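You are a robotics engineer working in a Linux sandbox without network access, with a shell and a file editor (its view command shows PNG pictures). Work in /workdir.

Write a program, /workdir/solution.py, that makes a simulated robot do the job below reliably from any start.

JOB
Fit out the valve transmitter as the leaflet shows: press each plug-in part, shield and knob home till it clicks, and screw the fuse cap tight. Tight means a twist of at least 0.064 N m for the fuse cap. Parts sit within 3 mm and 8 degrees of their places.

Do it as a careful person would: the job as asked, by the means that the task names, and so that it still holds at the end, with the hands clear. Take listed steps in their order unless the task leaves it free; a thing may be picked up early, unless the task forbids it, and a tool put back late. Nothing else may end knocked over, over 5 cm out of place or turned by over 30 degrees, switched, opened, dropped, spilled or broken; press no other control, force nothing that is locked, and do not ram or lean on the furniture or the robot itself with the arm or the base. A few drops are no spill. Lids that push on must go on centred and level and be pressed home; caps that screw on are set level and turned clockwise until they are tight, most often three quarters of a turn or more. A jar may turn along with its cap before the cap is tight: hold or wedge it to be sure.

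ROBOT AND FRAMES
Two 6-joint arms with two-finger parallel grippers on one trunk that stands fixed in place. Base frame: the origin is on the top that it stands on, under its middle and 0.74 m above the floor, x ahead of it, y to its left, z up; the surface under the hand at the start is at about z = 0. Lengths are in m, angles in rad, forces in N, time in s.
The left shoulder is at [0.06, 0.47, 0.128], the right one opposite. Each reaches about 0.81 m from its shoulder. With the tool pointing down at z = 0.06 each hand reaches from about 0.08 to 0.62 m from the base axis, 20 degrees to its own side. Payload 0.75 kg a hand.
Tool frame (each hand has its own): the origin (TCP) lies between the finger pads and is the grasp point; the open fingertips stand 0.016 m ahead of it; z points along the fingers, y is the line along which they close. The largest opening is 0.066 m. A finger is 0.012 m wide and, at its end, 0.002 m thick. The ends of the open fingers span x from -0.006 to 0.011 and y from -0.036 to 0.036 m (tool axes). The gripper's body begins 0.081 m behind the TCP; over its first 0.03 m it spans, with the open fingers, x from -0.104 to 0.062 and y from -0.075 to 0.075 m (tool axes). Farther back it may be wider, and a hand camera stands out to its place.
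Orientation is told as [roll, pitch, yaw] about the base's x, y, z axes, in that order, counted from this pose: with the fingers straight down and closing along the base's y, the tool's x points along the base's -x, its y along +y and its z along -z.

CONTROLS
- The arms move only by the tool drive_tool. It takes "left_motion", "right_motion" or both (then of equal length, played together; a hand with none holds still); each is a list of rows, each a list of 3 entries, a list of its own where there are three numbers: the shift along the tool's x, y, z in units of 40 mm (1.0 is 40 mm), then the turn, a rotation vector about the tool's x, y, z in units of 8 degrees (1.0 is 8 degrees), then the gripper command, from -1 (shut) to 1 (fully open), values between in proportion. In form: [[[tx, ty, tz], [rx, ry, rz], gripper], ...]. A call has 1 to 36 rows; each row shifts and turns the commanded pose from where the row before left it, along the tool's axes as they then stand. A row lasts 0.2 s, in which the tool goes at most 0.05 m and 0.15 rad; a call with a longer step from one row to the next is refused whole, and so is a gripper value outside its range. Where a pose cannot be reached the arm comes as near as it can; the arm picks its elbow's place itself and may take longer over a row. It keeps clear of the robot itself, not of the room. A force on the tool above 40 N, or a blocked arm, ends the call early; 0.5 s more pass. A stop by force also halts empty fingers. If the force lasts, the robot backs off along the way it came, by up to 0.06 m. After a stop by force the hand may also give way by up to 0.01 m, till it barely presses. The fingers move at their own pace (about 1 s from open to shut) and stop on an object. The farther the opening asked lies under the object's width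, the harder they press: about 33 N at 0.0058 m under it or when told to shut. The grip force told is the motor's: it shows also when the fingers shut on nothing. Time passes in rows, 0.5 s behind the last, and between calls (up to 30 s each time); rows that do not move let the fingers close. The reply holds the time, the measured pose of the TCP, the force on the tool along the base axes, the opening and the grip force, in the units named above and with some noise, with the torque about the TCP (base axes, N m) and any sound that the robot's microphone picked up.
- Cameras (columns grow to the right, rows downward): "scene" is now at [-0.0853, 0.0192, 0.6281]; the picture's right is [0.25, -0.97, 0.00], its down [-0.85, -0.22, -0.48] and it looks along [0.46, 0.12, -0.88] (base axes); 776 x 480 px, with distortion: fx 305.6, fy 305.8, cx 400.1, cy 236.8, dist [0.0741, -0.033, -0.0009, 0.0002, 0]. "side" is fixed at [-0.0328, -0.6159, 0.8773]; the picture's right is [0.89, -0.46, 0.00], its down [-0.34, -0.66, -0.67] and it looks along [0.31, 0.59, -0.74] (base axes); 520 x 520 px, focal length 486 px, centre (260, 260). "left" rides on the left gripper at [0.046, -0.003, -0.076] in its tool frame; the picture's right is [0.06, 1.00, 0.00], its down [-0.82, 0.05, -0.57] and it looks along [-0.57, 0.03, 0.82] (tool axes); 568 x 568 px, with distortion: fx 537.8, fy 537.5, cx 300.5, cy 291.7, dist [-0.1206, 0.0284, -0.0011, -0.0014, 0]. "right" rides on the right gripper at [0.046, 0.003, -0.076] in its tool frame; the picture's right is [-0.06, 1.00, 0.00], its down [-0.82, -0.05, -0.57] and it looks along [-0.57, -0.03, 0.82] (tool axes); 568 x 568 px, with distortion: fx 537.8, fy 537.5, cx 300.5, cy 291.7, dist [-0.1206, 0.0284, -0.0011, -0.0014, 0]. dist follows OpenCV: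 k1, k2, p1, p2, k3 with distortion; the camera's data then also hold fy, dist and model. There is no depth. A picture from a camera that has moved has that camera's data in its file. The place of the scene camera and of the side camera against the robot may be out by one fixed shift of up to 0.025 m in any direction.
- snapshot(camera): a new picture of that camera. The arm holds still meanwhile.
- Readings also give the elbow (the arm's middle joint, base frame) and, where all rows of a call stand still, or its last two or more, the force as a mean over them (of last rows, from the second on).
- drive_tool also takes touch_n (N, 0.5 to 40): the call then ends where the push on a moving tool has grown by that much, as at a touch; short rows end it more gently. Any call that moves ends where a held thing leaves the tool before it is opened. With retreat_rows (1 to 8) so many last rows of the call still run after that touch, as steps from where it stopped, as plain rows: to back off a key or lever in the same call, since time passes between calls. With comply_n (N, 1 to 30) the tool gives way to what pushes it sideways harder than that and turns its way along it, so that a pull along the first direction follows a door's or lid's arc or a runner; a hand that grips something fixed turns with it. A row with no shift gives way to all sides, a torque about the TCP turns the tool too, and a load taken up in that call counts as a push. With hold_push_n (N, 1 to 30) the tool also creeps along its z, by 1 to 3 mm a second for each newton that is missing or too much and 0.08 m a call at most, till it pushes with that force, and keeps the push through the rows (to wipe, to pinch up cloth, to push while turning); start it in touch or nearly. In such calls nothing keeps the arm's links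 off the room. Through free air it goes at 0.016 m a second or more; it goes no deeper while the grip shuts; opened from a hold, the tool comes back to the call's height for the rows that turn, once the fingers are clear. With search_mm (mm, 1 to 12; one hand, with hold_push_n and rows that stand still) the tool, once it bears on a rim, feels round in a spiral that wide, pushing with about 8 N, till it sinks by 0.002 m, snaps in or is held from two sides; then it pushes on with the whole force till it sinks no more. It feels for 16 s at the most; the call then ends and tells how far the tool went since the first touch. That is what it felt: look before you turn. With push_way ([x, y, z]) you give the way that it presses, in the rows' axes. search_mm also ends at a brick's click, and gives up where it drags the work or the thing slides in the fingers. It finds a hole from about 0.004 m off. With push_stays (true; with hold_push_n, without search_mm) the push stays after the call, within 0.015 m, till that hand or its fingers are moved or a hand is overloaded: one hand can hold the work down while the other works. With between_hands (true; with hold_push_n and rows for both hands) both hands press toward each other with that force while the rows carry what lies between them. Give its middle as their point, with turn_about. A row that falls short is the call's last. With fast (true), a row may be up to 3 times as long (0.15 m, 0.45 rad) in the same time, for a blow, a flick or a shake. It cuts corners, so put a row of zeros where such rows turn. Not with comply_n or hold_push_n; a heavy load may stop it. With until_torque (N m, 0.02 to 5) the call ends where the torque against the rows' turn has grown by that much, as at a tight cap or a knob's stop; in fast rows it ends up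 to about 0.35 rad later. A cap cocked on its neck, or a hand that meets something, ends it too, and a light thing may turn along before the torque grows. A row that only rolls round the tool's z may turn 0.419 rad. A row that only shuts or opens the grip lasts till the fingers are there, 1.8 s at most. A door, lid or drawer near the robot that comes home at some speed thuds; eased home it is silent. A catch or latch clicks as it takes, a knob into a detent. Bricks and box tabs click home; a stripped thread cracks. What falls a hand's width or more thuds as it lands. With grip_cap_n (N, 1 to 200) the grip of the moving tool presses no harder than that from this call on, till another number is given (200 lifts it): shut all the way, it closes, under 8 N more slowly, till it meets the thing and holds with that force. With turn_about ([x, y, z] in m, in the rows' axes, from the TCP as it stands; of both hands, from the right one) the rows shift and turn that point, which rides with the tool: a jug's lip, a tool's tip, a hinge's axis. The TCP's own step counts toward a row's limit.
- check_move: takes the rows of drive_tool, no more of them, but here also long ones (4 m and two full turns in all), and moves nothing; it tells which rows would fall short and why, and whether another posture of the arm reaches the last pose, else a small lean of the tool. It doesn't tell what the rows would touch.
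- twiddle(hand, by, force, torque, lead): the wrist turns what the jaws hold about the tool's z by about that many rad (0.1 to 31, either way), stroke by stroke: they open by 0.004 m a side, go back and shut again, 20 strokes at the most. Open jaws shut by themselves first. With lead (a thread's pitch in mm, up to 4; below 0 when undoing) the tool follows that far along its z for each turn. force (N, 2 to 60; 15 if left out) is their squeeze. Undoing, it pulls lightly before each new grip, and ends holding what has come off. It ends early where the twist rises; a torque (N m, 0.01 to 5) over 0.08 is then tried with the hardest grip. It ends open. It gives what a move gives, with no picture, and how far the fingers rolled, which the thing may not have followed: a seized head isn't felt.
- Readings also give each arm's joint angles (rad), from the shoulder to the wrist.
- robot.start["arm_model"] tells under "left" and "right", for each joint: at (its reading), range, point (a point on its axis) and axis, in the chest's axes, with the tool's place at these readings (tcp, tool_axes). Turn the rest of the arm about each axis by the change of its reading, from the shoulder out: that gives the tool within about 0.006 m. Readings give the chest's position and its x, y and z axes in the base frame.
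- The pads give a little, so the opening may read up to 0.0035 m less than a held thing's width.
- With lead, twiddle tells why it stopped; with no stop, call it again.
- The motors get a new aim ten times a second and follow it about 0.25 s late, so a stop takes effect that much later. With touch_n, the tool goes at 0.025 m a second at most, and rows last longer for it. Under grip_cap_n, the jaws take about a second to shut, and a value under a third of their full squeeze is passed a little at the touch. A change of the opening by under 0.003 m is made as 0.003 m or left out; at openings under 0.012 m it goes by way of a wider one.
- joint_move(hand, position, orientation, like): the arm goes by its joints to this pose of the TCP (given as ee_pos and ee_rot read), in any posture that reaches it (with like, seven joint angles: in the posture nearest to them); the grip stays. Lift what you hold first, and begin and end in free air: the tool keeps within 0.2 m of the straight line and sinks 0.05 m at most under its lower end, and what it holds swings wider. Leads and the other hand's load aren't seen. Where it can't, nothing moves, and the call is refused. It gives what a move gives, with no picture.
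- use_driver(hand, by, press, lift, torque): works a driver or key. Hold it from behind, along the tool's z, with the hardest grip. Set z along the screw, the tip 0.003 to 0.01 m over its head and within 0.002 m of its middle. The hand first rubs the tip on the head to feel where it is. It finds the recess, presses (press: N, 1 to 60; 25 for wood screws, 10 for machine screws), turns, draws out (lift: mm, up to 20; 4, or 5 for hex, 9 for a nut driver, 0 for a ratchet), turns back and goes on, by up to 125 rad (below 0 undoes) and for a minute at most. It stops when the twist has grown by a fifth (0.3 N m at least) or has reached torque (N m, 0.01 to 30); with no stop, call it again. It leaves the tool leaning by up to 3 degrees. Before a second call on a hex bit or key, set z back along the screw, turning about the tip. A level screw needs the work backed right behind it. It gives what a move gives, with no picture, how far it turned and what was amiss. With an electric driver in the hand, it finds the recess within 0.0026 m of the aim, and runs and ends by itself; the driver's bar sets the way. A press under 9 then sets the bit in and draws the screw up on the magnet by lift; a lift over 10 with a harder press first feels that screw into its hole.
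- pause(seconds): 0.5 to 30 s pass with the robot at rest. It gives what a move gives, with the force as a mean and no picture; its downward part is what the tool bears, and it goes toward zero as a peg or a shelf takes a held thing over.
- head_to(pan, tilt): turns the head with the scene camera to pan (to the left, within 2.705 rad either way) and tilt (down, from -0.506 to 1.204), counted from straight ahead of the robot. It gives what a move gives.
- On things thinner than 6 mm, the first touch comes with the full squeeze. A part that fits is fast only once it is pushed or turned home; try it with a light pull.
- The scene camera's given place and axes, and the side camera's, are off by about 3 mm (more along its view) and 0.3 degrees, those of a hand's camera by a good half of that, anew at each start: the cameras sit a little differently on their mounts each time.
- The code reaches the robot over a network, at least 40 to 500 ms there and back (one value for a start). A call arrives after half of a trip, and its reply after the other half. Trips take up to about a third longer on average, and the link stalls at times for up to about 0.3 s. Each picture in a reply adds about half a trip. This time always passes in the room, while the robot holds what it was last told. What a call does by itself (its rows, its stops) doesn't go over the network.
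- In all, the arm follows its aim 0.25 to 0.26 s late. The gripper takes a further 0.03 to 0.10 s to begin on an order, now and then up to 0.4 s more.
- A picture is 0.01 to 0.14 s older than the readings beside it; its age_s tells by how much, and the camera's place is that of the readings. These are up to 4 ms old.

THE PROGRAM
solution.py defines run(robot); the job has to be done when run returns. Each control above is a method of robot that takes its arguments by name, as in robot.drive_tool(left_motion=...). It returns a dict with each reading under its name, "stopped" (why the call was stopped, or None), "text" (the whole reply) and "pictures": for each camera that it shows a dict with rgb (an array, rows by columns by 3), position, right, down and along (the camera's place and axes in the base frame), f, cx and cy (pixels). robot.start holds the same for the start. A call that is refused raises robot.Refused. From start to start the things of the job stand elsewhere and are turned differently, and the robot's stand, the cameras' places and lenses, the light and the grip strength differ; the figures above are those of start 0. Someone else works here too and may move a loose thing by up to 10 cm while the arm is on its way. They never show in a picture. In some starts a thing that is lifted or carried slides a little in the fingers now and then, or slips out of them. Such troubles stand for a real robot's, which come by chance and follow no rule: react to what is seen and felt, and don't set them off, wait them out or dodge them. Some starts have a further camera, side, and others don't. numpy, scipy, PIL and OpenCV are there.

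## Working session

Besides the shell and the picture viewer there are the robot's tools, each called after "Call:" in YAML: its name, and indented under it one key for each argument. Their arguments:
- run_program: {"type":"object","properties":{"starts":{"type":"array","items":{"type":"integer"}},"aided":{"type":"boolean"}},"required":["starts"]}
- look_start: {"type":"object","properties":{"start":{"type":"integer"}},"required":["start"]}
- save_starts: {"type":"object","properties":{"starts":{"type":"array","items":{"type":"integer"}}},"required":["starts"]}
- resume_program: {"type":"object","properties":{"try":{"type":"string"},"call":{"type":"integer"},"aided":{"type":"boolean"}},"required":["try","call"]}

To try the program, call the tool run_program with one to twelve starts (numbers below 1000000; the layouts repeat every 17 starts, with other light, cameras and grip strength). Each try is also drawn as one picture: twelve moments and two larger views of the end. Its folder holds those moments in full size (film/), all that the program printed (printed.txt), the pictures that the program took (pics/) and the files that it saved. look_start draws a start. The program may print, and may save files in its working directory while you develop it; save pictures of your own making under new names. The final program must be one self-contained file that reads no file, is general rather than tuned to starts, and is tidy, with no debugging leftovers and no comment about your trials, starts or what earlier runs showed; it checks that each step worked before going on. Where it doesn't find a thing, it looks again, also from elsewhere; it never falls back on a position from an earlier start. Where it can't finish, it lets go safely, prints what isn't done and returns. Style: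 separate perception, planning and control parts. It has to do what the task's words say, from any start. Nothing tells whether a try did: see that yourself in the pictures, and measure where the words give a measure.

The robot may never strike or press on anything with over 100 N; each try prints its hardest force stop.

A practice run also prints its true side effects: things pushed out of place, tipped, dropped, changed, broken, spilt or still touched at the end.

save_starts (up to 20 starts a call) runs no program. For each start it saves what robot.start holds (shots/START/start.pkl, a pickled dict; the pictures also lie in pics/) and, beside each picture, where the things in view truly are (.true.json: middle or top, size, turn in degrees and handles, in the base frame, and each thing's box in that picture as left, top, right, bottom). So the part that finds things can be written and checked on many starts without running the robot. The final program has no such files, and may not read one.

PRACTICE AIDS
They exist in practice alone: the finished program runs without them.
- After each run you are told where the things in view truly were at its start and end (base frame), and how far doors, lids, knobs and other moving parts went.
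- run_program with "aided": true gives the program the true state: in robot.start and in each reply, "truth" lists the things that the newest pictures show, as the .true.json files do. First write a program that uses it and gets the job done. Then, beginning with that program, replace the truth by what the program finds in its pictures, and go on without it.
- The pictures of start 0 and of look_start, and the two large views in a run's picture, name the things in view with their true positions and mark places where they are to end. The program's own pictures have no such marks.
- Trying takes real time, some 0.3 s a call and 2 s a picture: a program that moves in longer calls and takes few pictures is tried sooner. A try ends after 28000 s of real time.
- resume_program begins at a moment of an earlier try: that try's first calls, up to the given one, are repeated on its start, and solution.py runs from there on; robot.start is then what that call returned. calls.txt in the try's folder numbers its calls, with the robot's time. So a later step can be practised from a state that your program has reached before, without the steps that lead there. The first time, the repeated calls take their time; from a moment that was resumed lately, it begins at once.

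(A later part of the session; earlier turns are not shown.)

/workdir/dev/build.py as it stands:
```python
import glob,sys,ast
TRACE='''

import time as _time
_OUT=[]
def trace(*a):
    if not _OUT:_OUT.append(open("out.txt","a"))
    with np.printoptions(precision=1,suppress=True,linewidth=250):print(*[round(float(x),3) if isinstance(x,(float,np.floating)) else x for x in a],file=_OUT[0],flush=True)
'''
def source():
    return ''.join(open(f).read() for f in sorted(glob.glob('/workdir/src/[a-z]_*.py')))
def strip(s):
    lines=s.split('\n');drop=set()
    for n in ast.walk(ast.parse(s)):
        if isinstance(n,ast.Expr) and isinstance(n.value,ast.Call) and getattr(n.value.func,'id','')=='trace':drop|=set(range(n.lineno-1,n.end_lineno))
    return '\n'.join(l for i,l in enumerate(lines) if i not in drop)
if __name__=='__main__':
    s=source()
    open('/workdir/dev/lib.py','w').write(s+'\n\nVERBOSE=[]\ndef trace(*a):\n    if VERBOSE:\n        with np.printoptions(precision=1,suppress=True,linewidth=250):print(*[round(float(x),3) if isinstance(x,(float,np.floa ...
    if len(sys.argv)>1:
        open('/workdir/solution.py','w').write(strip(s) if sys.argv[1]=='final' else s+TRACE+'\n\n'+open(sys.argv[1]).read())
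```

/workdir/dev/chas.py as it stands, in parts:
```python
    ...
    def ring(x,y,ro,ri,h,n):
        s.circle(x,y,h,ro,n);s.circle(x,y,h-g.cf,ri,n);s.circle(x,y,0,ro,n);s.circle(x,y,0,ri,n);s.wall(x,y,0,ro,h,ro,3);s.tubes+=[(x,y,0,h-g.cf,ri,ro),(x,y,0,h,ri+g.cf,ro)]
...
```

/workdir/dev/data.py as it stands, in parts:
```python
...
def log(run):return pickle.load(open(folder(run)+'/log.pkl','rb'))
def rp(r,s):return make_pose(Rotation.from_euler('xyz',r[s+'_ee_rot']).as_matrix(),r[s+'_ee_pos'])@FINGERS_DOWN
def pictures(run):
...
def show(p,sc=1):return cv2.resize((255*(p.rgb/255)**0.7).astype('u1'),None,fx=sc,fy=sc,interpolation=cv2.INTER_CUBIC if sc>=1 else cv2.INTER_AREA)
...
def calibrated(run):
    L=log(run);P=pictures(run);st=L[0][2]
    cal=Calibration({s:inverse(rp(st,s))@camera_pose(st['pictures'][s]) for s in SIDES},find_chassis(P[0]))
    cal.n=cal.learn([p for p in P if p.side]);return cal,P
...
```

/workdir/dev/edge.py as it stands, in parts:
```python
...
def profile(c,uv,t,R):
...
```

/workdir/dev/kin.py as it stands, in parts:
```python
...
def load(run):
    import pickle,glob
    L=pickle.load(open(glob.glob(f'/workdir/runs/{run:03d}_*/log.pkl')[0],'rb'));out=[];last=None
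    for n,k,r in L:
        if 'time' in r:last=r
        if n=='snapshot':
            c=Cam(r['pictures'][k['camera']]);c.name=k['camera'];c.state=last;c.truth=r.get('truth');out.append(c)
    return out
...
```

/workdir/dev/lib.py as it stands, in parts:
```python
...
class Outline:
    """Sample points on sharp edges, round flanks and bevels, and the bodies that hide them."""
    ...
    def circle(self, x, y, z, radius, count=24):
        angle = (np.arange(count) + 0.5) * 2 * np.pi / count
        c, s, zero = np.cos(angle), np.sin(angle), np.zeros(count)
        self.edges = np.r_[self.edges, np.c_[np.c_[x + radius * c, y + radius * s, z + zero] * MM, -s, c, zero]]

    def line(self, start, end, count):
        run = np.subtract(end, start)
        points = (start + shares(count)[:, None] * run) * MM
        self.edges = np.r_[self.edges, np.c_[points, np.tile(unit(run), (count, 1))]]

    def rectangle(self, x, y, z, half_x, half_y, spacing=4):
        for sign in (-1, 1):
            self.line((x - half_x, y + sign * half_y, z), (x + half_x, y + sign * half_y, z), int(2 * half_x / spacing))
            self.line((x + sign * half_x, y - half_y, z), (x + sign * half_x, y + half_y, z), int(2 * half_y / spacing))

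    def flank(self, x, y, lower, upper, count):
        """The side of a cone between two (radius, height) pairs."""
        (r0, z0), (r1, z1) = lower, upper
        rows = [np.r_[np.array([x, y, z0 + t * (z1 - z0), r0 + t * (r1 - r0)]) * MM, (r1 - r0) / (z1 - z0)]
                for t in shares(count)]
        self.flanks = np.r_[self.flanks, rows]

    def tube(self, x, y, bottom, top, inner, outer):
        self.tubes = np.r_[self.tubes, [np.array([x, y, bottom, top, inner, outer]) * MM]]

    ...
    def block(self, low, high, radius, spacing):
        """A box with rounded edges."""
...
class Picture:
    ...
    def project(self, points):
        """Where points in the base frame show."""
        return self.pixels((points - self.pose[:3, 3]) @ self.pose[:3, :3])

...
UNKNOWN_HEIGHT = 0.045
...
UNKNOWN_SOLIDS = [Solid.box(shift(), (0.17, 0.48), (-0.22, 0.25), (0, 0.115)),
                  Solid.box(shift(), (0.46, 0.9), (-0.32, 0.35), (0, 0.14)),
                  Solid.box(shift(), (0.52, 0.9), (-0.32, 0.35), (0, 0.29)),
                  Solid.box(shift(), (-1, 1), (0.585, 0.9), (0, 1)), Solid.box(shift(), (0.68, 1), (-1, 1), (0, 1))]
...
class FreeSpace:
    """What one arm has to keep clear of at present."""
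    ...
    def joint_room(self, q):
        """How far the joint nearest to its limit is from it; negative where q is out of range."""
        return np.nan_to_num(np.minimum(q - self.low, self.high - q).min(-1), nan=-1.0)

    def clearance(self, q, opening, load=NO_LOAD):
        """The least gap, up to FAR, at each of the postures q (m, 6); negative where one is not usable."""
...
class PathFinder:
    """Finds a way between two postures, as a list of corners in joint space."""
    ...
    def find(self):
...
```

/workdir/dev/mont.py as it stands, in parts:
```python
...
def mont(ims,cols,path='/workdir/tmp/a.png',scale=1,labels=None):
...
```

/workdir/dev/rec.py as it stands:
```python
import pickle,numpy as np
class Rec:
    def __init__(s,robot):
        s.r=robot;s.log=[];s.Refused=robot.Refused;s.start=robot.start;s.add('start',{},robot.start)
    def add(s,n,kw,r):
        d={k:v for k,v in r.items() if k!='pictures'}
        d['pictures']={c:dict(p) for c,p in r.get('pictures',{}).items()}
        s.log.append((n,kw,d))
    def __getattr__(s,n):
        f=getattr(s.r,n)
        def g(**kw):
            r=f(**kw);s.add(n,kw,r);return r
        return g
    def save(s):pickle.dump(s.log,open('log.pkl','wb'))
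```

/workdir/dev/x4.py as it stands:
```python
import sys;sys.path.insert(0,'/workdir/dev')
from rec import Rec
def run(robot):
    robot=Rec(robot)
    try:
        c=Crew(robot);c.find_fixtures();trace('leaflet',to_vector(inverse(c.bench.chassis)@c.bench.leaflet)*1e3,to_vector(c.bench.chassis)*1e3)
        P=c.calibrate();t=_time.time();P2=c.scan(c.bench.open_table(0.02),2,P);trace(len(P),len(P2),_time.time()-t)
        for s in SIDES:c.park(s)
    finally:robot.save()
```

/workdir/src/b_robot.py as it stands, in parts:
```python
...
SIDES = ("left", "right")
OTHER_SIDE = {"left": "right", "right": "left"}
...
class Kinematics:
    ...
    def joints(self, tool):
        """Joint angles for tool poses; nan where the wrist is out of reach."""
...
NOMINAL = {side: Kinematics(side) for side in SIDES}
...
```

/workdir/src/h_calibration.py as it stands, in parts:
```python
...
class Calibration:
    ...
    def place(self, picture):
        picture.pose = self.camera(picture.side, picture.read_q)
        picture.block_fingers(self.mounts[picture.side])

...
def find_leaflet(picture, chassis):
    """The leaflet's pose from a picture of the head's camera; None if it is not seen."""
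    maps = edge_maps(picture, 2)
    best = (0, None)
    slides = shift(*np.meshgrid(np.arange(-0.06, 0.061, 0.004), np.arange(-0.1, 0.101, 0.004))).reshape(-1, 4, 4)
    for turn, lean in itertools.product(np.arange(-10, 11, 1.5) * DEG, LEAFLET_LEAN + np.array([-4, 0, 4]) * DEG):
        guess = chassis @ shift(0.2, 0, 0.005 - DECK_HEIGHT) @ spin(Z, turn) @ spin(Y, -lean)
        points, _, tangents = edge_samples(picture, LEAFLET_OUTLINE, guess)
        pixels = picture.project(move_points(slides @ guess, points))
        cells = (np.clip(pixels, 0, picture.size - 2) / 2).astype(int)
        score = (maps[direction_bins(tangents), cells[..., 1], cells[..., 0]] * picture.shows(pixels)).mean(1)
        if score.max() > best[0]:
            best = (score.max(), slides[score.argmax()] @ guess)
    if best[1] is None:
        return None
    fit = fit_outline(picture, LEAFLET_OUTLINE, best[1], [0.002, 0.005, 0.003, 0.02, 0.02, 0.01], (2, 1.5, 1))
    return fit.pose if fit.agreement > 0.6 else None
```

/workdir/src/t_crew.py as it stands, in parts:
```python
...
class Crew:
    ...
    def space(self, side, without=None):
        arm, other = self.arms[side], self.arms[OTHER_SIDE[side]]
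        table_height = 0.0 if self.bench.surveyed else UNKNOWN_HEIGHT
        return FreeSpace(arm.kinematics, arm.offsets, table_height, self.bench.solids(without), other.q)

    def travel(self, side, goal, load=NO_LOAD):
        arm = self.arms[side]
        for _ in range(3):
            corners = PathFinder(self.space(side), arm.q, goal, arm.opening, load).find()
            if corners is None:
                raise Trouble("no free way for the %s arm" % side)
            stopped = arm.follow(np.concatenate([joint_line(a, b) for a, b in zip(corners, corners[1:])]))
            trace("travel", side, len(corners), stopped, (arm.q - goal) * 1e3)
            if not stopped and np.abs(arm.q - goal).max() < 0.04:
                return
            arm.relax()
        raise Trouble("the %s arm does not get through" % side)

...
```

View /workdir/tmp/a.png

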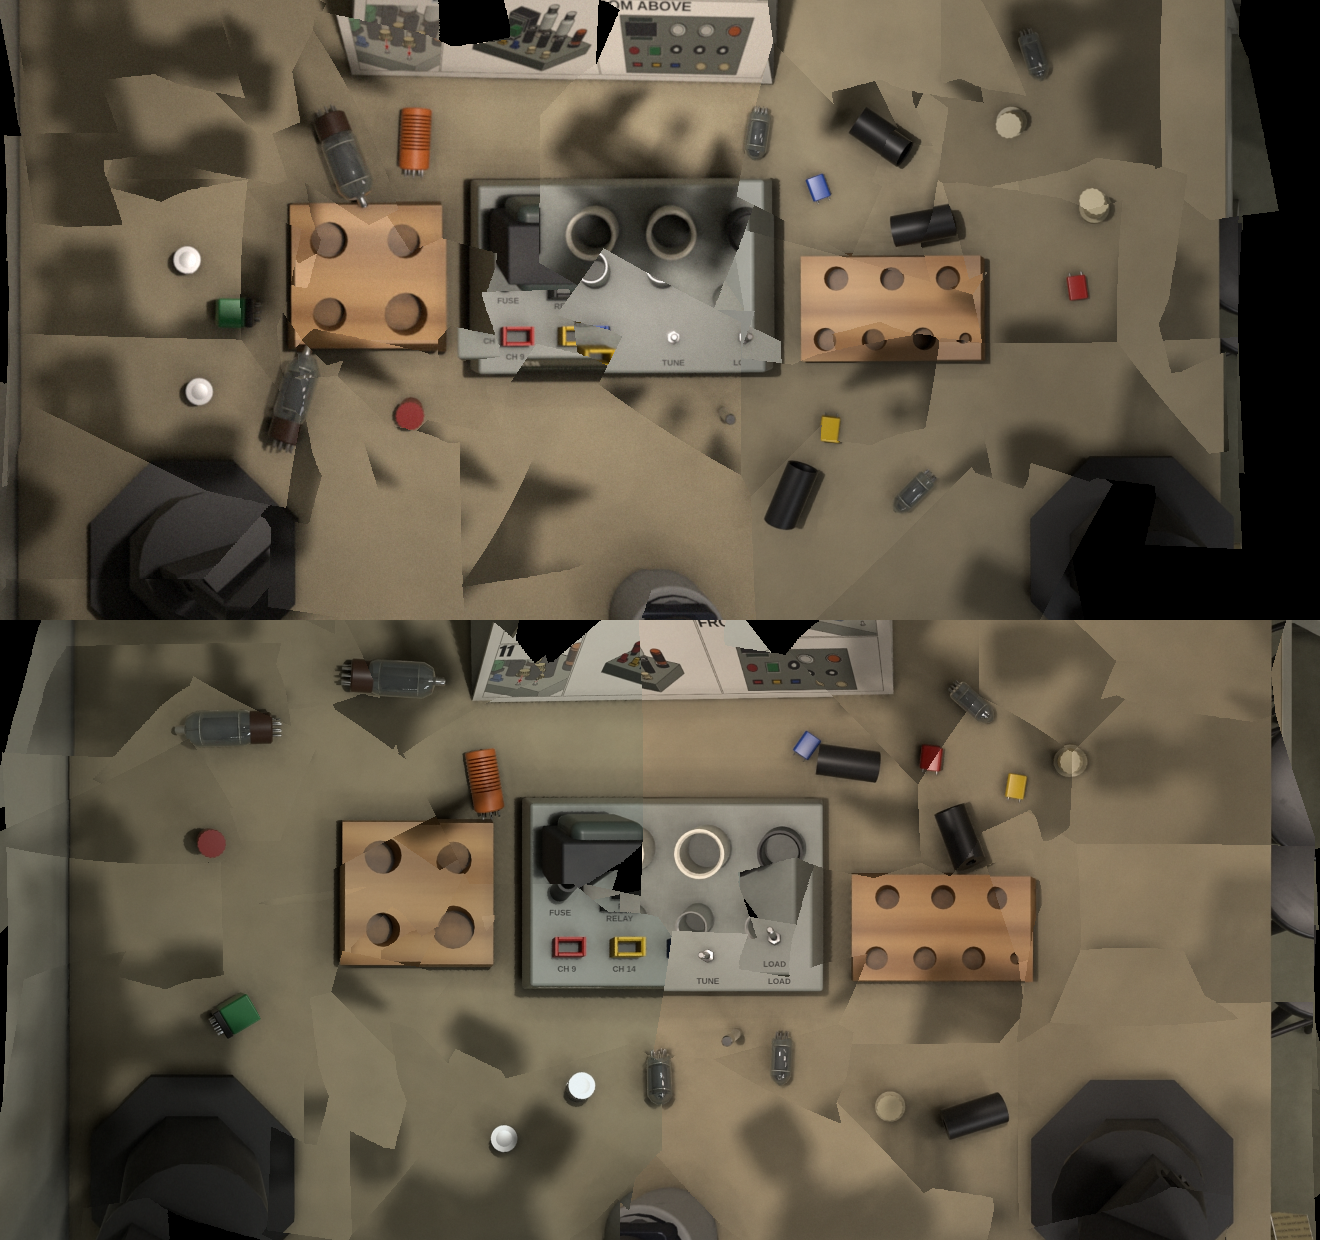

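```bash
cd /workdir && python dev/build.py dev/x4.py && df -h /workdir /tmp | tail -2; du -sh runs/013_start0; ls runs/013_start0 runs/013_start0/pics | head -20
```

```text
/dev/vda        252G  2.5G   79G   4% /
/dev/vda        252G  2.5G   79G   4% /
75M	runs/013_start0
runs/013_start0:
calls.txt
film
film.png
log.pkl
out.txt
pics
printed.txt
solution.py

runs/013_start0/pics:
000_left.json
000_left.png
000_right.json
000_right.png
000_scene.json
000_scene.png
000_side.json
000_side.png
007_scene.json
```

Call:
run_program:
  starts: [3,4,5,6,7,8]
  aided: true

```text
start 3: the program ran to its end; ended at 329 s after 119 calls; force stops 0; side effects: none; picture: runs/014_start3/film.png
truly, at the start (base frame, m): anode cooler middle [0.185, 0.23, 0.009], turned 105.0 degrees; anode cooler middle [0.54, 0.455, 0.009], turned 179.0 degrees; cartridge fuse middle [0.1, -0.244, 0.019], turned 165.0 degrees; output valve middle [0.495, 0.183, 0.018], turned -11.0 degrees; output valve middle [0.15, 0.076, 0.018], turned -19.0 degrees; tank coil middle [0.256, 0.367, 0.015], turned 96.0 degrees; antenna relay middle [0.178, 0.357, 0.014], turned 62.0 degrees; small valve middle [0.142, -0.182, 0.01], turned 17.0 degrees; valve shield middle [0.392, -0.276, 0.016], turned -13.0 degrees; small valve middle [0.388, -0.458, 0.01], turned 111.0 degrees; valve shield middle [0.524, -0.363, 0.016], turned -126.0 degrees; small valve middle [0.296, -0.448, 0.01], turned 66.0 degrees; valve shield middle [0.409, -0.204, 0.016], turned 81.0 degrees; red crystal middle [0.505, -0.015, 0.005], turned 18.0 degrees; yellow crystal middle [0.507, -0.135, 0.005], turned -31.0 degrees; blue crystal middle [0.399, -0.403, 0.005], turned -7.0 degrees
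truly, at the end (base frame, m): anode cooler middle [0.185, 0.23, 0.009], turned 105.0 degrees; anode cooler middle [0.54, 0.455, 0.009], turned 179.0 degrees; cartridge fuse middle [0.1, -0.244, 0.019], turned 165.0 degrees; output valve middle [0.495, 0.183, 0.018], turned -11.0 degrees; output valve middle [0.15, 0.076, 0.018], turned -19.0 degrees; tank coil middle [0.256, 0.367, 0.015], turned 96.0 degrees; antenna relay middle [0.178, 0.357, 0.014], turned 62.0 degrees; small valve middle [0.142, -0.182, 0.01], turned 17.0 degrees; valve shield middle [0.392, -0.276, 0.016], turned -13.0 degrees; small valve middle [0.388, -0.458, 0.01], turned 111.0 degrees; valve shield middle [0.524, -0.363, 0.016], turned -126.0 degrees; small valve middle [0.296, -0.448, 0.01], turned 66.0 degrees; valve shield middle [0.409, -0.204, 0.016], turned 81.0 degrees; red crystal middle [0.505, -0.015, 0.005], turned 18.0 degrees; yellow crystal middle [0.507, -0.135, 0.005], turned -31.0 degrees; blue crystal middle [0.399, -0.403, 0.005], turned -7.0 degrees

start 4: the program crashed; ended at 5 s after 3 calls; force stops 0; side effects: none; picture: runs/014_start4/film.png
truly, at the start (base frame, m): anode cooler middle [0.388, 0.266, 0.009], turned -55.0 degrees; anode cooler middle [0.123, 0.346, 0.009], turned 68.0 degrees; cartridge fuse middle [0.2, -0.262, 0.019], turned -118.0 degrees; output valve middle [0.454, 0.239, 0.018], turned 2.0 degrees; output valve middle [0.478, 0.356, 0.018], turned -37.0 degrees; tank coil middle [0.443, 0.053, 0.015], turned -178.0 degrees; antenna relay middle [0.138, 0.214, 0.014], turned -97.0 degrees; small valve middle [0.347, -0.143, 0.01], turned 2.0 degrees; valve shield middle [0.453, -0.037, 0.016], turned -93.0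 degrees; small valve middle [0.279, -0.333, 0.011], turned 100.0 degrees; valve shield middle [0.366, -0.3, 0.016], turned -140.0 degrees; small valve middle [0.441, -0.199, 0.01], turned 89.0 degrees; valve shield middle [0.475, -0.416, 0.016], turned -76.0 degrees; red crystal middle [0.146, -0.085, 0.005], turned -175.0 degrees; yellow crystal middle [0.417, -0.409, 0.005], turned 6.0 degrees; blue crystal middle [0.455, -0.108, 0.005], turned -54.0 degrees
truly, at the end (base frame, m): anode cooler middle [0.388, 0.266, 0.009], turned -55.0 degrees; anode cooler middle [0.123, 0.346, 0.009], turned 68.0 degrees; cartridge fuse middle [0.2, -0.262, 0.019], turned -118.0 degrees; output valve middle [0.454, 0.239, 0.018], turned 2.0 degrees; output valve middle [0.478, 0.356, 0.018], turned -37.0 degrees; tank coil middle [0.443, 0.053, 0.015], turned -178.0 degrees; antenna relay middle [0.138, 0.214, 0.014], turned -97.0 degrees; small valve middle [0.347, -0.143, 0.01], turned 2.0 degrees; valve shield middle [0.453, -0.037, 0.016], turned -93.0 degrees; small valve middle [0.279, -0.333, 0.011], turned 100.0 degrees; valve shield middle [0.366, -0.3, 0.016], turned -140.0 degrees; small valve middle [0.441, -0.199, 0.01], turned 89.0 degrees; valve shield middle [0.475, -0.416, 0.016], turned -76.0 degrees; red crystal middle [0.146, -0.085, 0.005], turned -175.0 degrees; yellow crystal middle [0.417, -0.409, 0.005], turned 6.0 degrees; blue crystal middle [0.455, -0.108, 0.005], turned -54.0 degrees
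Traceback (most recent call last):
  File "solution.py", line 1250, in run
    c=Crew(robot);c.find_fixtures();trace('leaflet',to_vector(inverse(c.bench.chassis)@c.bench.leaflet)*1e3,to_vector(c.bench.chassis)*1e3)
                  ~~~~~~~~~~~~~~~^^
  File "solution.py", line 1182, in find_fixtures
    self.park(side)
    ~~~~~~~~~^^^^^^
  File "solution.py", line 1151, in park
    self.travel(side, PARKED[side])
    ~~~~~~~~~~~^^^^^^^^^^^^^^^^^^^^
  File "solution.py", line 1141, in travel
    raise Trouble("no free way for the %s arm" % side)
<run_path>.Trouble: no free way for the right arm

start 5: the program ran to its end; ended at 312 s after 108 calls; force stops 0; side effects: none; picture: runs/014_start5/film.png
truly, at the start (base frame, m): anode cooler middle [0.131, 0.15, 0.009], turned -34.0 degrees; anode cooler middle [0.02, 0.346, 0.009], turned -140.0 degrees; cartridge fuse middle [0.432, -0.273, 0.019], turned -145.0 degrees; output valve middle [0.14, 0.211, 0.019], turned 82.0 degrees; output valve middle [0.235, 0.477, 0.018], turned -127.0 degrees; tank coil middle [0.564, 0.348, 0.015], turned 7.0 degrees; antenna relay middle [0.435, 0.085, 0.014], turned -169.0 degrees; small valve middle [0.41, -0.321, 0.01], turned 101.0 degrees; valve shield middle [0.381, -0.21, 0.016], turned -71.0 degrees; small valve middle [0.327, -0.353, 0.01], turned -175.0 degrees; valve shield middle [0.27, -0.343, 0.016], turned -101.0 degrees; small valve middle [0.279, -0.442, 0.01], turned -85.0 degrees; valve shield middle [0.392, -0.414, 0.016], turned -6.0 degrees; red crystal middle [0.136, -0.349, 0.005], turned -173.0 degrees; yellow crystal middle [0.151, -0.214, 0.005], turned -137.0 degrees; blue crystal middle [0.343, -0.272, 0.005], turned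 -104.0 degrees
truly, at the end (base frame, m): anode cooler middle [0.131, 0.15, 0.009], turned -34.0 degrees; anode cooler middle [0.02, 0.346, 0.009], turned -140.0 degrees; cartridge fuse middle [0.432, -0.273, 0.019], turned -145.0 degrees; output valve middle [0.14, 0.211, 0.019], turned 82.0 degrees; output valve middle [0.235, 0.477, 0.018], turned -127.0 degrees; tank coil middle [0.564, 0.348, 0.015], turned 7.0 degrees; antenna relay middle [0.435, 0.085, 0.014], turned -169.0 degrees; small valve middle [0.41, -0.321, 0.01], turned 101.0 degrees; valve shield middle [0.381, -0.21, 0.016], turned -71.0 degrees; small valve middle [0.327, -0.353, 0.01], turned -175.0 degrees; valve shield middle [0.27, -0.343, 0.016], turned -101.0 degrees; small valve middle [0.279, -0.442, 0.01], turned -85.0 degrees; valve shield middle [0.392, -0.414, 0.016], turned -6.0 degrees; red crystal middle [0.136, -0.349, 0.005], turned -173.0 degrees; yellow crystal middle [0.151, -0.214, 0.005], turned -137.0 degrees; blue crystal middle [0.343, -0.272, 0.005], turned -104.0 degrees

start 6: the program ran to its end; ended at 316 s after 114 calls; force stops 0; side effects: none; picture: runs/014_start6/film.png
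truly, at the start (base frame, m): anode cooler middle [0.235, 0.51, 0.009], turned 73.0 degrees; anode cooler middle [0.434, 0.262, 0.009], turned -61.0 degrees; cartridge fuse middle [0.347, -0.266, 0.019], turned -136.0 degrees; output valve middle [0.094, 0.241, 0.018], turned -76.0 degrees; output valve middle [0.119, 0.058, 0.018], turned 85.0 degrees; tank coil middle [0.234, 0.419, 0.015], turned 153.0 degrees; antenna relay middle [0.418, 0.502, 0.014], turned 69.0 degrees; small valve middle [0.445, -0.183, 0.01], turned 1.0 degrees; valve shield middle [0.075, -0.228, 0.016], turned 66.0 degrees; small valve middle [0.414, -0.416, 0.01], turned -92.0 degrees; valve shield middle [0.45, -0.011, 0.016], turned 114.0 degrees; small valve middle [0.35, -0.331, 0.01], turned -143.0 degrees; valve shield middle [0.105, -0.328, 0.016], turned 106.0 degrees; red crystal middle [0.294, -0.377, 0.005], turned -141.0 degrees; yellow crystal middle [0.174, -0.184, 0.005], turned -27.0 degrees; blue crystal middle [0.172, -0.377, 0.005], turned 167.0 degrees
truly, at the end (base frame, m): anode cooler middle [0.235, 0.51, 0.009], turned 73.0 degrees; anode cooler middle [0.434, 0.262, 0.009], turned -61.0 degrees; cartridge fuse middle [0.347, -0.266, 0.019], turned -136.0 degrees; output valve middle [0.094, 0.241, 0.018], turned -76.0 degrees; output valve middle [0.119, 0.058, 0.018], turned 85.0 degrees; tank coil middle [0.234, 0.419, 0.015], turned 153.0 degrees; antenna relay middle [0.418, 0.502, 0.014], turned 69.0 degrees; small valve middle [0.445, -0.183, 0.01], turned 1.0 degrees; valve shield middle [0.075, -0.228, 0.016], turned 66.0 degrees; small valve middle [0.414, -0.416, 0.01], turned -92.0 degrees; valve shield middle [0.45, -0.011, 0.016], turned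 114.0 degrees; small valve middle [0.35, -0.331, 0.01], turned -143.0 degrees; valve shield middle [0.105, -0.328, 0.016], turned 106.0 degrees; red crystal middle [0.294, -0.377, 0.005], turned -141.0 degrees; yellow crystal middle [0.174, -0.184, 0.005], turned -27.0 degrees; blue crystal middle [0.172, -0.377, 0.005], turned 167.0 degrees

start 7: the program ran to its end; ended at 301 s after 111 calls; force stops 0; side effects: none; picture: runs/014_start7/film.png
truly, at the start (base frame, m): anode cooler middle [0.193, 0.178, 0.009], turned -111.0 degrees; anode cooler middle [0.593, 0.36, 0.009], turned -121.0 degrees; cartridge fuse middle [0.262, -0.468, 0.019], turned 165.0 degrees; output valve middle [0.488, 0.125, 0.018], turned -31.0 degrees; output valve middle [0.179, 0.001, 0.018], turned 17.0 degrees; tank coil middle [0.131, 0.261, 0.015], turned -173.0 degrees; antenna relay middle [0.516, 0.403, 0.014], turned 135.0 degrees; small valve middle [0.494, -0.251, 0.01], turned -154.0 degrees; valve shield middle [0.425, -0.234, 0.016], turned -110.0 degrees; small valve middle [0.53, -0.342, 0.01], turned 113.0 degrees; valve shield middle [0.147, -0.296, 0.016], turned 89.0 degrees; small valve middle [0.345, -0.432, 0.01], turned 2.0 degrees; valve shield middle [0.492, -0.108, 0.016], turned 57.0 degrees; red crystal middle [0.384, -0.357, 0.005], turned -50.0 degrees; yellow crystal middle [0.143, -0.193, 0.005], turned -105.0 degrees; blue crystal middle [0.465, -0.451, 0.005], turned 93.0 degrees
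truly, at the end (base frame, m): anode cooler middle [0.193, 0.178, 0.009], turned -111.0 degrees; anode cooler middle [0.593, 0.36, 0.009], turned -121.0 degrees; cartridge fuse middle [0.262, -0.468, 0.019], turned 165.0 degrees; output valve middle [0.488, 0.125, 0.018], turned -31.0 degrees; output valve middle [0.179, 0.001, 0.018], turned 17.0 degrees; tank coil middle [0.131, 0.261, 0.015], turned -173.0 degrees; antenna relay middle [0.516, 0.403, 0.014], turned 135.0 degrees; small valve middle [0.494, -0.251, 0.01], turned -154.0 degrees; valve shield middle [0.425, -0.234, 0.016], turned -110.0 degrees; small valve middle [0.53, -0.342, 0.01], turned 113.0 degrees; valve shield middle [0.147, -0.296, 0.016], turned 89.0 degrees; small valve middle [0.345, -0.432, 0.01], turned 2.0 degrees; valve shield middle [0.492, -0.108, 0.016], turned 57.0 degrees; red crystal middle [0.384, -0.357, 0.005], turned -50.0 degrees; yellow crystal middle [0.143, -0.193, 0.005], turned -105.0 degrees; blue crystal middle [0.465, -0.451, 0.005], turned 93.0 degrees

start 8: the program ran to its end; ended at 298 s after 113 calls; force stops 0; side effects: none; picture: runs/014_start8/film.png
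truly, at the start (base frame, m): anode cooler middle [0.431, 0.451, 0.009], turned -179.0 degrees; anode cooler middle [0.463, 0.225, 0.009], turned 109.0 degrees; cartridge fuse middle [0.149, -0.264, 0.019], turned 62.0 degrees; output valve middle [0.208, 0.362, 0.018], turned -1.0 degrees; output valve middle [0.44, 0.355, 0.018], turned -86.0 degrees; tank coil middle [0.554, 0.259, 0.015], turned -180.0 degrees; antenna relay middle [0.315, 0.378, 0.014], turned 41.0 degrees; small valve middle [0.344, -0.419, 0.01], turned 74.0 degrees; valve shield middle [0.119, -0.141, 0.016], turned -75.0 degrees; small valve middle [0.474, -0.412, 0.01], turned 149.0 degrees; valve shield middle [0.561, -0.43, 0.016], turned -12.0 degrees; small valve middle [0.486, -0.514, 0.01], turned -114.0 degrees; valve shield middle [0.541, -0.34, 0.016], turned 171.0 degrees; red crystal middle [0.227, -0.258, 0.005], turned -39.0 degrees; yellow crystal middle [0.225, -0.331, 0.005], turned -31.0 degrees; blue crystal middle [0.237, -0.52, 0.005], turned 142.0 degrees
truly, at the end (base frame, m): anode cooler middle [0.431, 0.451, 0.009], turned -179.0 degrees; anode cooler middle [0.463, 0.225, 0.009], turned 109.0 degrees; cartridge fuse middle [0.149, -0.264, 0.019], turned 62.0 degrees; output valve middle [0.208, 0.362, 0.018], turned -1.0 degrees; output valve middle [0.44, 0.355, 0.018], turned -86.0 degrees; tank coil middle [0.554, 0.259, 0.015], turned -180.0 degrees; antenna relay middle [0.315, 0.378, 0.014], turned 41.0 degrees; small valve middle [0.344, -0.419, 0.01], turned 74.0 degrees; valve shield middle [0.119, -0.141, 0.016], turned -75.0 degrees; small valve middle [0.474, -0.412, 0.01], turned 149.0 degrees; valve shield middle [0.561, -0.43, 0.016],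 turned -12.0 degrees; small valve middle [0.486, -0.514, 0.01], turned -114.0 degrees; valve shield middle [0.541, -0.34, 0.016], turned 171.0 degrees; red crystal middle [0.227, -0.258, 0.005], turned -39.0 degrees; yellow crystal middle [0.225, -0.331, 0.005], turned -31.0 degrees; blue crystal middle [0.237, -0.52, 0.005], turned 142.0 degrees
```

```bash
cd /workdir; export OMP_NUM_THREADS=1 OPENBLAS_NUM_THREADS=1; grep -h -v "^travel" runs/014_*/out.txt | cut -c1-150; cd dev; python - <<'E'
from data import *
np.set_printoptions(precision=3,suppress=True,linewidth=200)
for s in range(17):
    st=pickle.load(open(f'/workdir/shots/{s}/start.pkl','rb'))
    o=[]
    for side in SIDES:
        q=NOMINAL[side].joints(rp(st,side));q2=NOMINAL[OTHER_SIDE[side]].joints(rp(st,OTHER_SIDE[side]))
        sp=FreeSpace(NOMINAL[side],np.zeros(6),UNKNOWN_HEIGHT,list(UNKNOWN_SOLIDS),q2)
        o+=[np.array(st[side+'_ee_pos']),sp.clearance(q[None],0.066),np.round(sp.joint_room(q),2)]
    print(s,*o)
E
```

```text
leaflet [  207.2   -48.9   -45.2     2.2 -1051.1    -0.5] [341.6  -3.8  50.    0.    0.    2.3]
calibration {'left': np.int64(9), 'right': np.int64(9)} [345.3 -12.7  50.    0.    0.   -3.5] [  3.4   5.8  -0.  -24.1   5.7  24.5  -1.4  -0.   -0.5  
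18 32 69.922
leaflet [  187.3   -98.6   -44.1   -26.1 -1053.2   -42.1] [299.   43.6  50.    0.    0.   12.1]
calibration {'left': np.int64(9), 'right': np.int64(9)} [296.1  39.4  50.    0.    0.    0.2] [  7.9  -2.8   0.4 -27.9  11.  -70.6  -1.2   1.6   1.7  
18 30 64.512
leaflet [  198.3    -2.1   -44.6     0.3 -1051.7     0.7] [294.6  43.3  50.    0.    0.   14.8]
calibration {'left': np.int64(9), 'right': np.int64(9)} [299.5  41.7  50.    0.    0.    6.4] [ 14.1  -0.4  -1.4 -25.8   9.1 -47.4   0.5   0.5  -0.1  
18 32 66.534
leaflet [  203.3   -85.1   -44.7    12.1 -1055.8    21.2] [345.  -10.4  50.    0.    0.   -5.4]
calibration {'left': np.int64(9), 'right': np.int64(9)} [345.2  -8.6  50.    0.    0.   -1.5] [-18.7   2.9  -0.6  55.    7.2 -60.7  -0.3   1.2   3.8  
18 31 70.169
leaflet [  189.7   -53.6   -44.8     1.8 -1006.9    11.1] [349.3 -18.3  50.    0.    0.   -6.3]
calibration {'left': np.int64(9), 'right': np.int64(9)} [347.6 -11.6  50.    0.    0.   -3.1] [ 17.1  -0.   -1.3 -62.4  -3.1 -24.4  -1.7  -0.4   3.3  
18 32 67.74
0 [0.281 0.217 0.293] [0.036] 0.38 [ 0.396 -0.47   0.204] [0.036] 0.68
1 [0.313 0.168 0.239] [0.036] 0.45 [ 0.283 -0.066  0.283] [0.036] 0.21
2 [0.323 0.146 0.239] [0.036] 0.43 [ 0.327 -0.136  0.276] [0.036] 0.33
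3 [0.357 0.218 0.24 ] [0.036] 0.52 [ 0.331 -0.125  0.238] [0.036] 0.42
4 [0.363 0.258 0.24 ] [0.036] 0.54 [ 0.352 -0.042  0.237] [-1.] -0.0
5 [0.317 0.159 0.261] [0.032] 0.43 [ 0.347 -0.072  0.238] [0.032] 0.31
6 [0.323 0.267 0.267] [0.036] 0.47 [ 0.288 -0.034  0.237] [0.036] 0.23
7 [0.327 0.137 0.239] [0.026] 0.42 [ 0.343 -0.09   0.238] [0.026] 0.37
8 [0.344 0.237 0.24 ] [0.036] 0.54 [ 0.372 -0.658  0.227] [0.036] 0.56
9 [0.312 0.169 0.27 ] [0.036] 0.41 [ 0.329 -0.131  0.239] [0.036] 0.42
10 [0.338 0.107 0.239] [0.036] 0.4 [ 0.312 -0.169  0.239] [0.036] 0.44
11 [0.31  0.172 0.28 ] [0.036] 0.38 [ 0.342 -0.093  0.239] [0.036] 0.38
12 [0.304 0.181 0.24 ] [0.036] 0.45 [ 0.348 -0.07   0.237] [0.036] 0.3
13 [0.3   0.189 0.267] [0.023] 0.45 [ 0.288 -0.031  0.238] [0.023] 0.23
14 [0.321 0.152 0.239] [0.036] 0.44 [ 0.327 -0.137  0.239] [0.036] 0.42
15 [0.276 0.091 0.285] [0.027] 0.27 [ 0.328 -0.133  0.277] [0.027] 0.32
16 [0.308 0.284 0.301] [0.036] 0.36 [ 0.289 -0.025  0.238] [0.036] 0.22
```

```bash
cd /workdir && export OMP_NUM_THREADS=1 OPENBLAS_NUM_THREADS=1; python - <<'E'
s=open('src/t_crew.py').read()
s=s.replace('''            corners = PathFinder(self.space(side), arm.q, goal, arm.opening, load).find()
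''','''            space = self.space(side)
            start = np.clip(arm.q, space.low + 0.002, space.high - 0.002)
            corners = PathFinder(space, start, goal, arm.opening, load).find()
''')
open('src/t_crew.py','w').write(s)
s=open('src/h_calibration.py').read()
s=s.replace("np.arange(-0.1, 0.101, 0.004)","np.arange(-0.16, 0.161, 0.004)")
open('src/h_calibration.py','w').write(s)
E
python dev/build.py; cd dev; cat > t14.py <<'E'
from data import *
from mont import *
cal,P=calibrated((12,1));print(cal.n)
C=[p for p in pictures(6) if p.side]
for p in C:cal.place(p)
pickle.dump((cal,P),open('/workdir/tmp/c12_1.pkl','wb'));pickle.dump(C,open('/workdir/tmp/close1.pkl','wb'))
for s in (3,5,6,7,8):pickle.dump(calibrated((14,s)),open(f'/workdir/tmp/c14_{s}.pkl','wb'))
pos={0:(.202,.315,.015),6:(.482,.279,.018),12:(.155,.091,.009),16:(.322,.33,.015),22:(.49,.058,.014),24:(.176,-.195,.01),30:(.152,-.092,.015),36:(.167,-.315,.005),42:(.255,-.497,.019),48:(.414,-.46,.01)}
ims=[]
for k,c in pos.items():
    for j in (0,1):
        p=C[k+j*(2 if k!=22 else 1)];u=p.project(np.array(c));r={0:130,6:190,30:130}.get(k,90)
        ims.append(cv2.resize(cv2.getRectSubPix(show(p),(2*r,2*r),tuple(u)),(260,260),interpolation=cv2.INTER_CUBIC))
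mont(ims,5)
E
time python t14.py
```

```text
{'left': np.int64(9), 'right': np.int64(9)}
real	0m52.512s
user	0m50.017s
sys	0m2.396s
```

View /workdir/tmp/a.png

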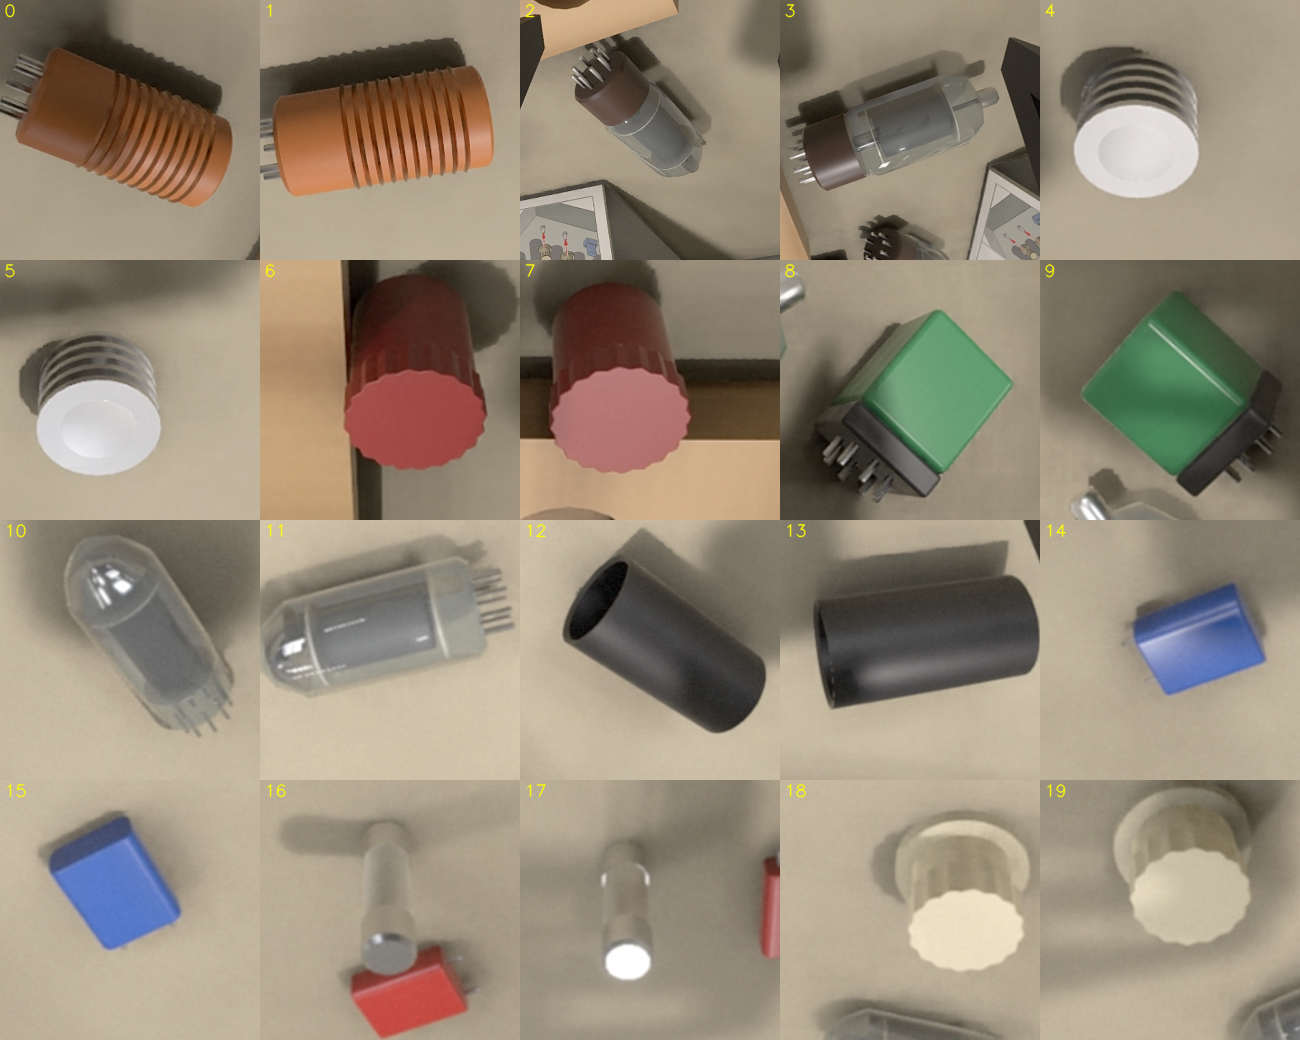

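```bash
cd /workdir && export OMP_NUM_THREADS=1 OPENBLAS_NUM_THREADS=1; cat > src/e_parts.py <<'E'


# ======================================================================
# The parts, in mm: the origin at the middle of the foot, z up the part
# ======================================================================

def turned_outline(profile, circles, cores):
    """A round part from its profile of (radius, height) pairs, its circular edges and its opaque lengths."""
    outline = Outline()
    for lower, upper in zip(profile, profile[1:]):
        if upper[1] - lower[1] > 1.8:
            outline.flank(0, 0, lower, upper, int(np.hypot(*np.subtract(upper, lower)) / 2.2) + 1)
    for radius, height in circles:
        outline.circle(0, 0, height, radius, int(2.4 * radius) + 4)
    for radius, bottom, top in cores:
        outline.tube(0, 0, bottom, top, 0, radius)
    return outline


def valve_outline(profile, circles, cores, plate):
    radius, bottom, top = plate
    outline = turned_outline(profile, circles, cores + [plate])
    outline.flank(0, 0, (radius, bottom + 2), (radius, top - 2), int((top - bottom) / 4))
    return outline


def can_outline(half_x, half_y, height, seam=None):
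    outline = Outline()
    outline.block((-half_x, -half_y, 0), (half_x, half_y, height), 1.5, 1.8)
    if seam:
        outline.rectangle(0, 0, seam, half_x, half_y, 3)
    return outline


def marks_on(body, pins=(), pin_length=0, ring=None):
    """Details that show at one end of a part only: pins at (x, y) places, or a ring (radius, height)."""
    outline = Outline()
    outline.tubes, outline.boxes = body.tubes, body.boxes
    for x, y in pins:
        outline.line((x, y, -0.8), (x, y, -pin_length), 4)
    if ring:
        outline.circle(0, 0, ring[1], ring[0], 20)
    return outline


def pin_ring(radius):
    return [(radius * np.cos(angle), radius * np.sin(angle)) for angle in np.arange(16) * np.pi / 8]


@dataclass
class Kind:
    """What a kind of part looks like and where it can be held."""
    name: str
    half: tuple         # half its size along x and y
    height: float
    pins: float
    is_round: bool
    lies: bool          # how it is usually found
    outline: Outline
    colours: list       # (from height, to height, colour)
    marks: Outline = None


# Colours as the logarithm of red to green, blue to green and brightness, against the table's; then the leeway of each.
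ORANGE = (0.5, -0.4, -0.1), (0.2, 0.3, 0.5)
BROWN = (0.2, 0.15, -0.7), (0.15, 0.15, 0.5)
GLASS = (-0.17, 0.25, -0.35), (0.08, 0.12, 0.35)
SILVER = (-0.13, 0.28, 0.45), (0.08, 0.12, 0.5)
BLACK = (-0.13, 0.3, -1.2), (0.1, 0.15, 0.4)
GREEN = (-0.8, -0.1, -0.4), (0.3, 0.2, 0.5)
CREAM = (-0.05, 0.03, 0.3), (0.07, 0.1, 0.35)
STEEL = (-0.08, 0.15, 0.0), (0.1, 0.15, 0.6)
CRYSTAL_COLOURS = {"red": ((1.1, 0.2, -0.4), (0.4, 0.25, 0.5)), "yellow": ((0.1, -1.0, 0.2), (0.12, 0.4, 0.5)),
                   "blue": ((-0.6, 0.9, -0.2), (0.3, 0.3, 0.5))}
MAROON = (0.8, 0.2, -0.3), (0.35, 0.2, 0.5)


def describe_kinds():
    coil = turned_outline([(15, 1.6), (15, 21), (15.7, 21), (15.7, 55), (15, 55), (15, 58.4)],
                          [(13.4, 0), (15, 1.6), (15, 58.4), (13.4, 60)], [(13.4, 0, 60), (15, 1.6, 58.4)])
    output = valve_outline([(16.4, 1.5), (16.4, 21.2), (15.7, 21.2), (18, 27.5), (18, 74), (12.9, 82.8), (6.3, 85.2),
                            (4.4, 85.2), (4.4, 95)], [(14.9, 0), (16.4, 1.5), (16.4, 21.2), (3.9, 95.2), (15.5, 31.6),
                                                      (15.5, 68.7)],
                           [(14.9, 0, 2), (16.4, 1.5, 21.2), (3.9, 85, 95.2)], (11.1, 31.6, 68.7))
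    small = valve_outline([(10.5, 1.2), (10.5, 37.5), (5.4, 44.4), (2.1, 47.7)], [(9.3, 0), (9.1, 8.2), (9.1, 33.3)],
                          [(9.3, 0, 3)], (6.7, 8.2, 33.3))
    shield = turned_outline([(15.5, 0), (15.5, 59.5)], [(15.5, 0), (15.5, 59.5)], [(15.5, 0, 59.5)])
    cooler = turned_outline([(12.9, 1), (12.9, 18)], [(12.9, 18), (12.9, 1), (8, 18)], [(12.9, 0, 18)])
    fuse = turned_outline([(5, 1), (5, 37)], [(4.3, 38), (5, 28.4), (5, 9.6), (5, 1)], [(5, 1, 37), (4.3, 0, 38)])
    cap = turned_outline([(12.3, 0), (12.3, 20), (13.1, 20), (13.1, 31)], [(12.3, 0), (13.1, 31)],
                         [(12.3, 0, 20), (13.1, 20, 31)])
    knob = turned_outline([(15.8, 0), (15.8, 2.3), (11.8, 2.3), (11.8, 21)], [(15.8, 0), (15.8, 2.3), (11.8, 21)],
                          [(15.8, 0, 2.3), (11.8, 0, 21)])
    relay, crystal = can_outline(14, 14, 37, 7), can_outline(4.5, 9.5, 24)
    crystal_pins = marks_on(crystal, [(0, side * y) for side in (-1, 1) for y in (5.5, 6.7)], 4)
    kinds = [
        Kind("coil", (15.8, 15.8), 60, 7, True, True, coil, [(4, 56, ORANGE)], marks_on(coil, pin_ring(9), 7)),
        Kind("output valve", (18, 18), 95.2, 9, True, True, output, [(4, 18, BROWN), (35, 65, GLASS)]),
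        Kind("cooler", (12.9, 12.9), 18, 0, True, False, cooler, [(16, 18, SILVER)]),
        Kind("small valve", (10.5, 10.5), 47.7, 6.5, True, True, small, [(12, 30, GLASS)],
             marks_on(small, pin_ring(6), 6.5)),
        Kind("shield", (15.5, 15.5), 59.5, 0, True, True, shield, [(5, 55, BLACK)], marks_on(shield, ring=(5.6, 59.5))),
        Kind("relay", (14, 14), 37, 7, False, True, relay, [(1.5, 5.5, BLACK), (10, 34, GREEN)]),
        Kind("fuse", (5, 5), 38, 0, True, False, fuse, [(30, 37, STEEL)]),
        Kind("fuse cap", (13.1, 13.1), 31, 0, True, False, cap, [(20, 31, MAROON)]),
        Kind("knob", (15.8, 15.8), 21, 0, True, False, knob, [(18, 21, CREAM)])]
    kinds += [Kind(name + " crystal", (4.5, 9.5), 24, 4, False, True, crystal, [(4, 20, colour)], crystal_pins)
              for name, colour in CRYSTAL_COLOURS.items()]
    return {kind.name: kind for kind in kinds}


KINDS = describe_kinds()
E
python dev/build.py; cd dev; cat > truth.py <<'E'
from data import *
import json
RUNS={0:(13,0),1:(12,1),2:(13,2),3:(14,3),5:(14,5),6:(14,6),7:(14,7),8:(14,8)}
def survey(s):return pickle.load(open('/workdir/tmp/c%d_%d.pkl'%RUNS[s],'rb'))
NAMES={'anode cooler':'cooler','cartridge fuse':'fuse','tank coil':'coil','antenna relay':'relay','valve shield':'shield'}
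def truth(s):
    out=[]
    for f in sorted(glob.glob(f'/workdir/shots/{s%17}/pics/*.true.json')):
        d=json.load(open(f));d=d if isinstance(d,list) else d.get('things',d)
        for t in d:
            if 'middle' not in t:continue
            n=NAMES.get(t['name'],t['name']);c=np.array(t['middle'])
            if not any(n==o[0] and np.linalg.norm(c-o[1])<0.004 for o in out):out.append((n,c,t))
    return out
E
python - <<'E'
from truth import *
for o in truth(3):print(o[0],{k:v for k,v in o[2].items() if k not in('name','box')})
print([len(truth(s)) for s in range(17)])
E
```

```text
[0, 0, 0, 0, 0, 0, 0, 0, 0, 0, 0, 0, 0, 0, 0, 0, 0]
```

```bash
cd /workdir/dev; export OMP_NUM_THREADS=1 OPENBLAS_NUM_THREADS=1; ls ../shots/3 ../shots/3/pics; head -c 700 ../shots/3/pics/000_scene.true.json | tr -d ' \n'; echo; python - <<'E'
from data import *
L=log((14,3));print(L[0][2]['truth'][:2])
E
```

```text
../shots/3:
pics
start.pkl

../shots/3/pics:
000_left.json
000_left.png
000_left.true.json
000_right.json
000_right.png
000_right.true.json
000_scene.json
000_scene.png
000_scene.true.json
000_side.json
000_side.png
000_side.true.json
{"time_s":0.0,"things":[{"name":"anodecooler","centre":[0.185,0.23,0.009],"size":[0.026,0.026,0.018],"yaw":105.0,"tilt":0,"foot_top_z":[0.0,0.018],"box":[268,320,287,338]},{"name":"anodecooler","centre":[0.54,0.455,0.009],"size":[0.026,0.026,0.018],"yaw":179.0,"tilt":0,"foot_top_z":[0.0,0.018],"box":[215,175,230,188]},{"name":"cartridgefuse","centre":[0.1,-0.244,0.019],"size":[0.01,0.01,0.038],"yaw":165.0,"tilt":0,"foot_top_z":[0.0,0.038],"box":[556,388,571,402]},{"name":"outputvalve","centre":[0.495,0.183,0.018],"size":[0.036,0.036,0.104],"yaw":-11.0,"tilt":90,"foot_top_z":[-0.007,0.043],"box":[310,1
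[{'name': 'anode cooler', 'centre': [0.185, 0.23, 0.009], 'size': [0.026, 0.026, 0.018], 'yaw': 105.0, 'tilt': 0, 'foot_top_z': [0.0, 0.018]}, {'name': 'anode cooler', 'centre': [0.54, 0.455, 0.009], 'size': [0.026, 0.026, 0.018], 'yaw': 179.0, 'tilt': 0, 'foot_top_z': [0.0, 0.018]}]
```

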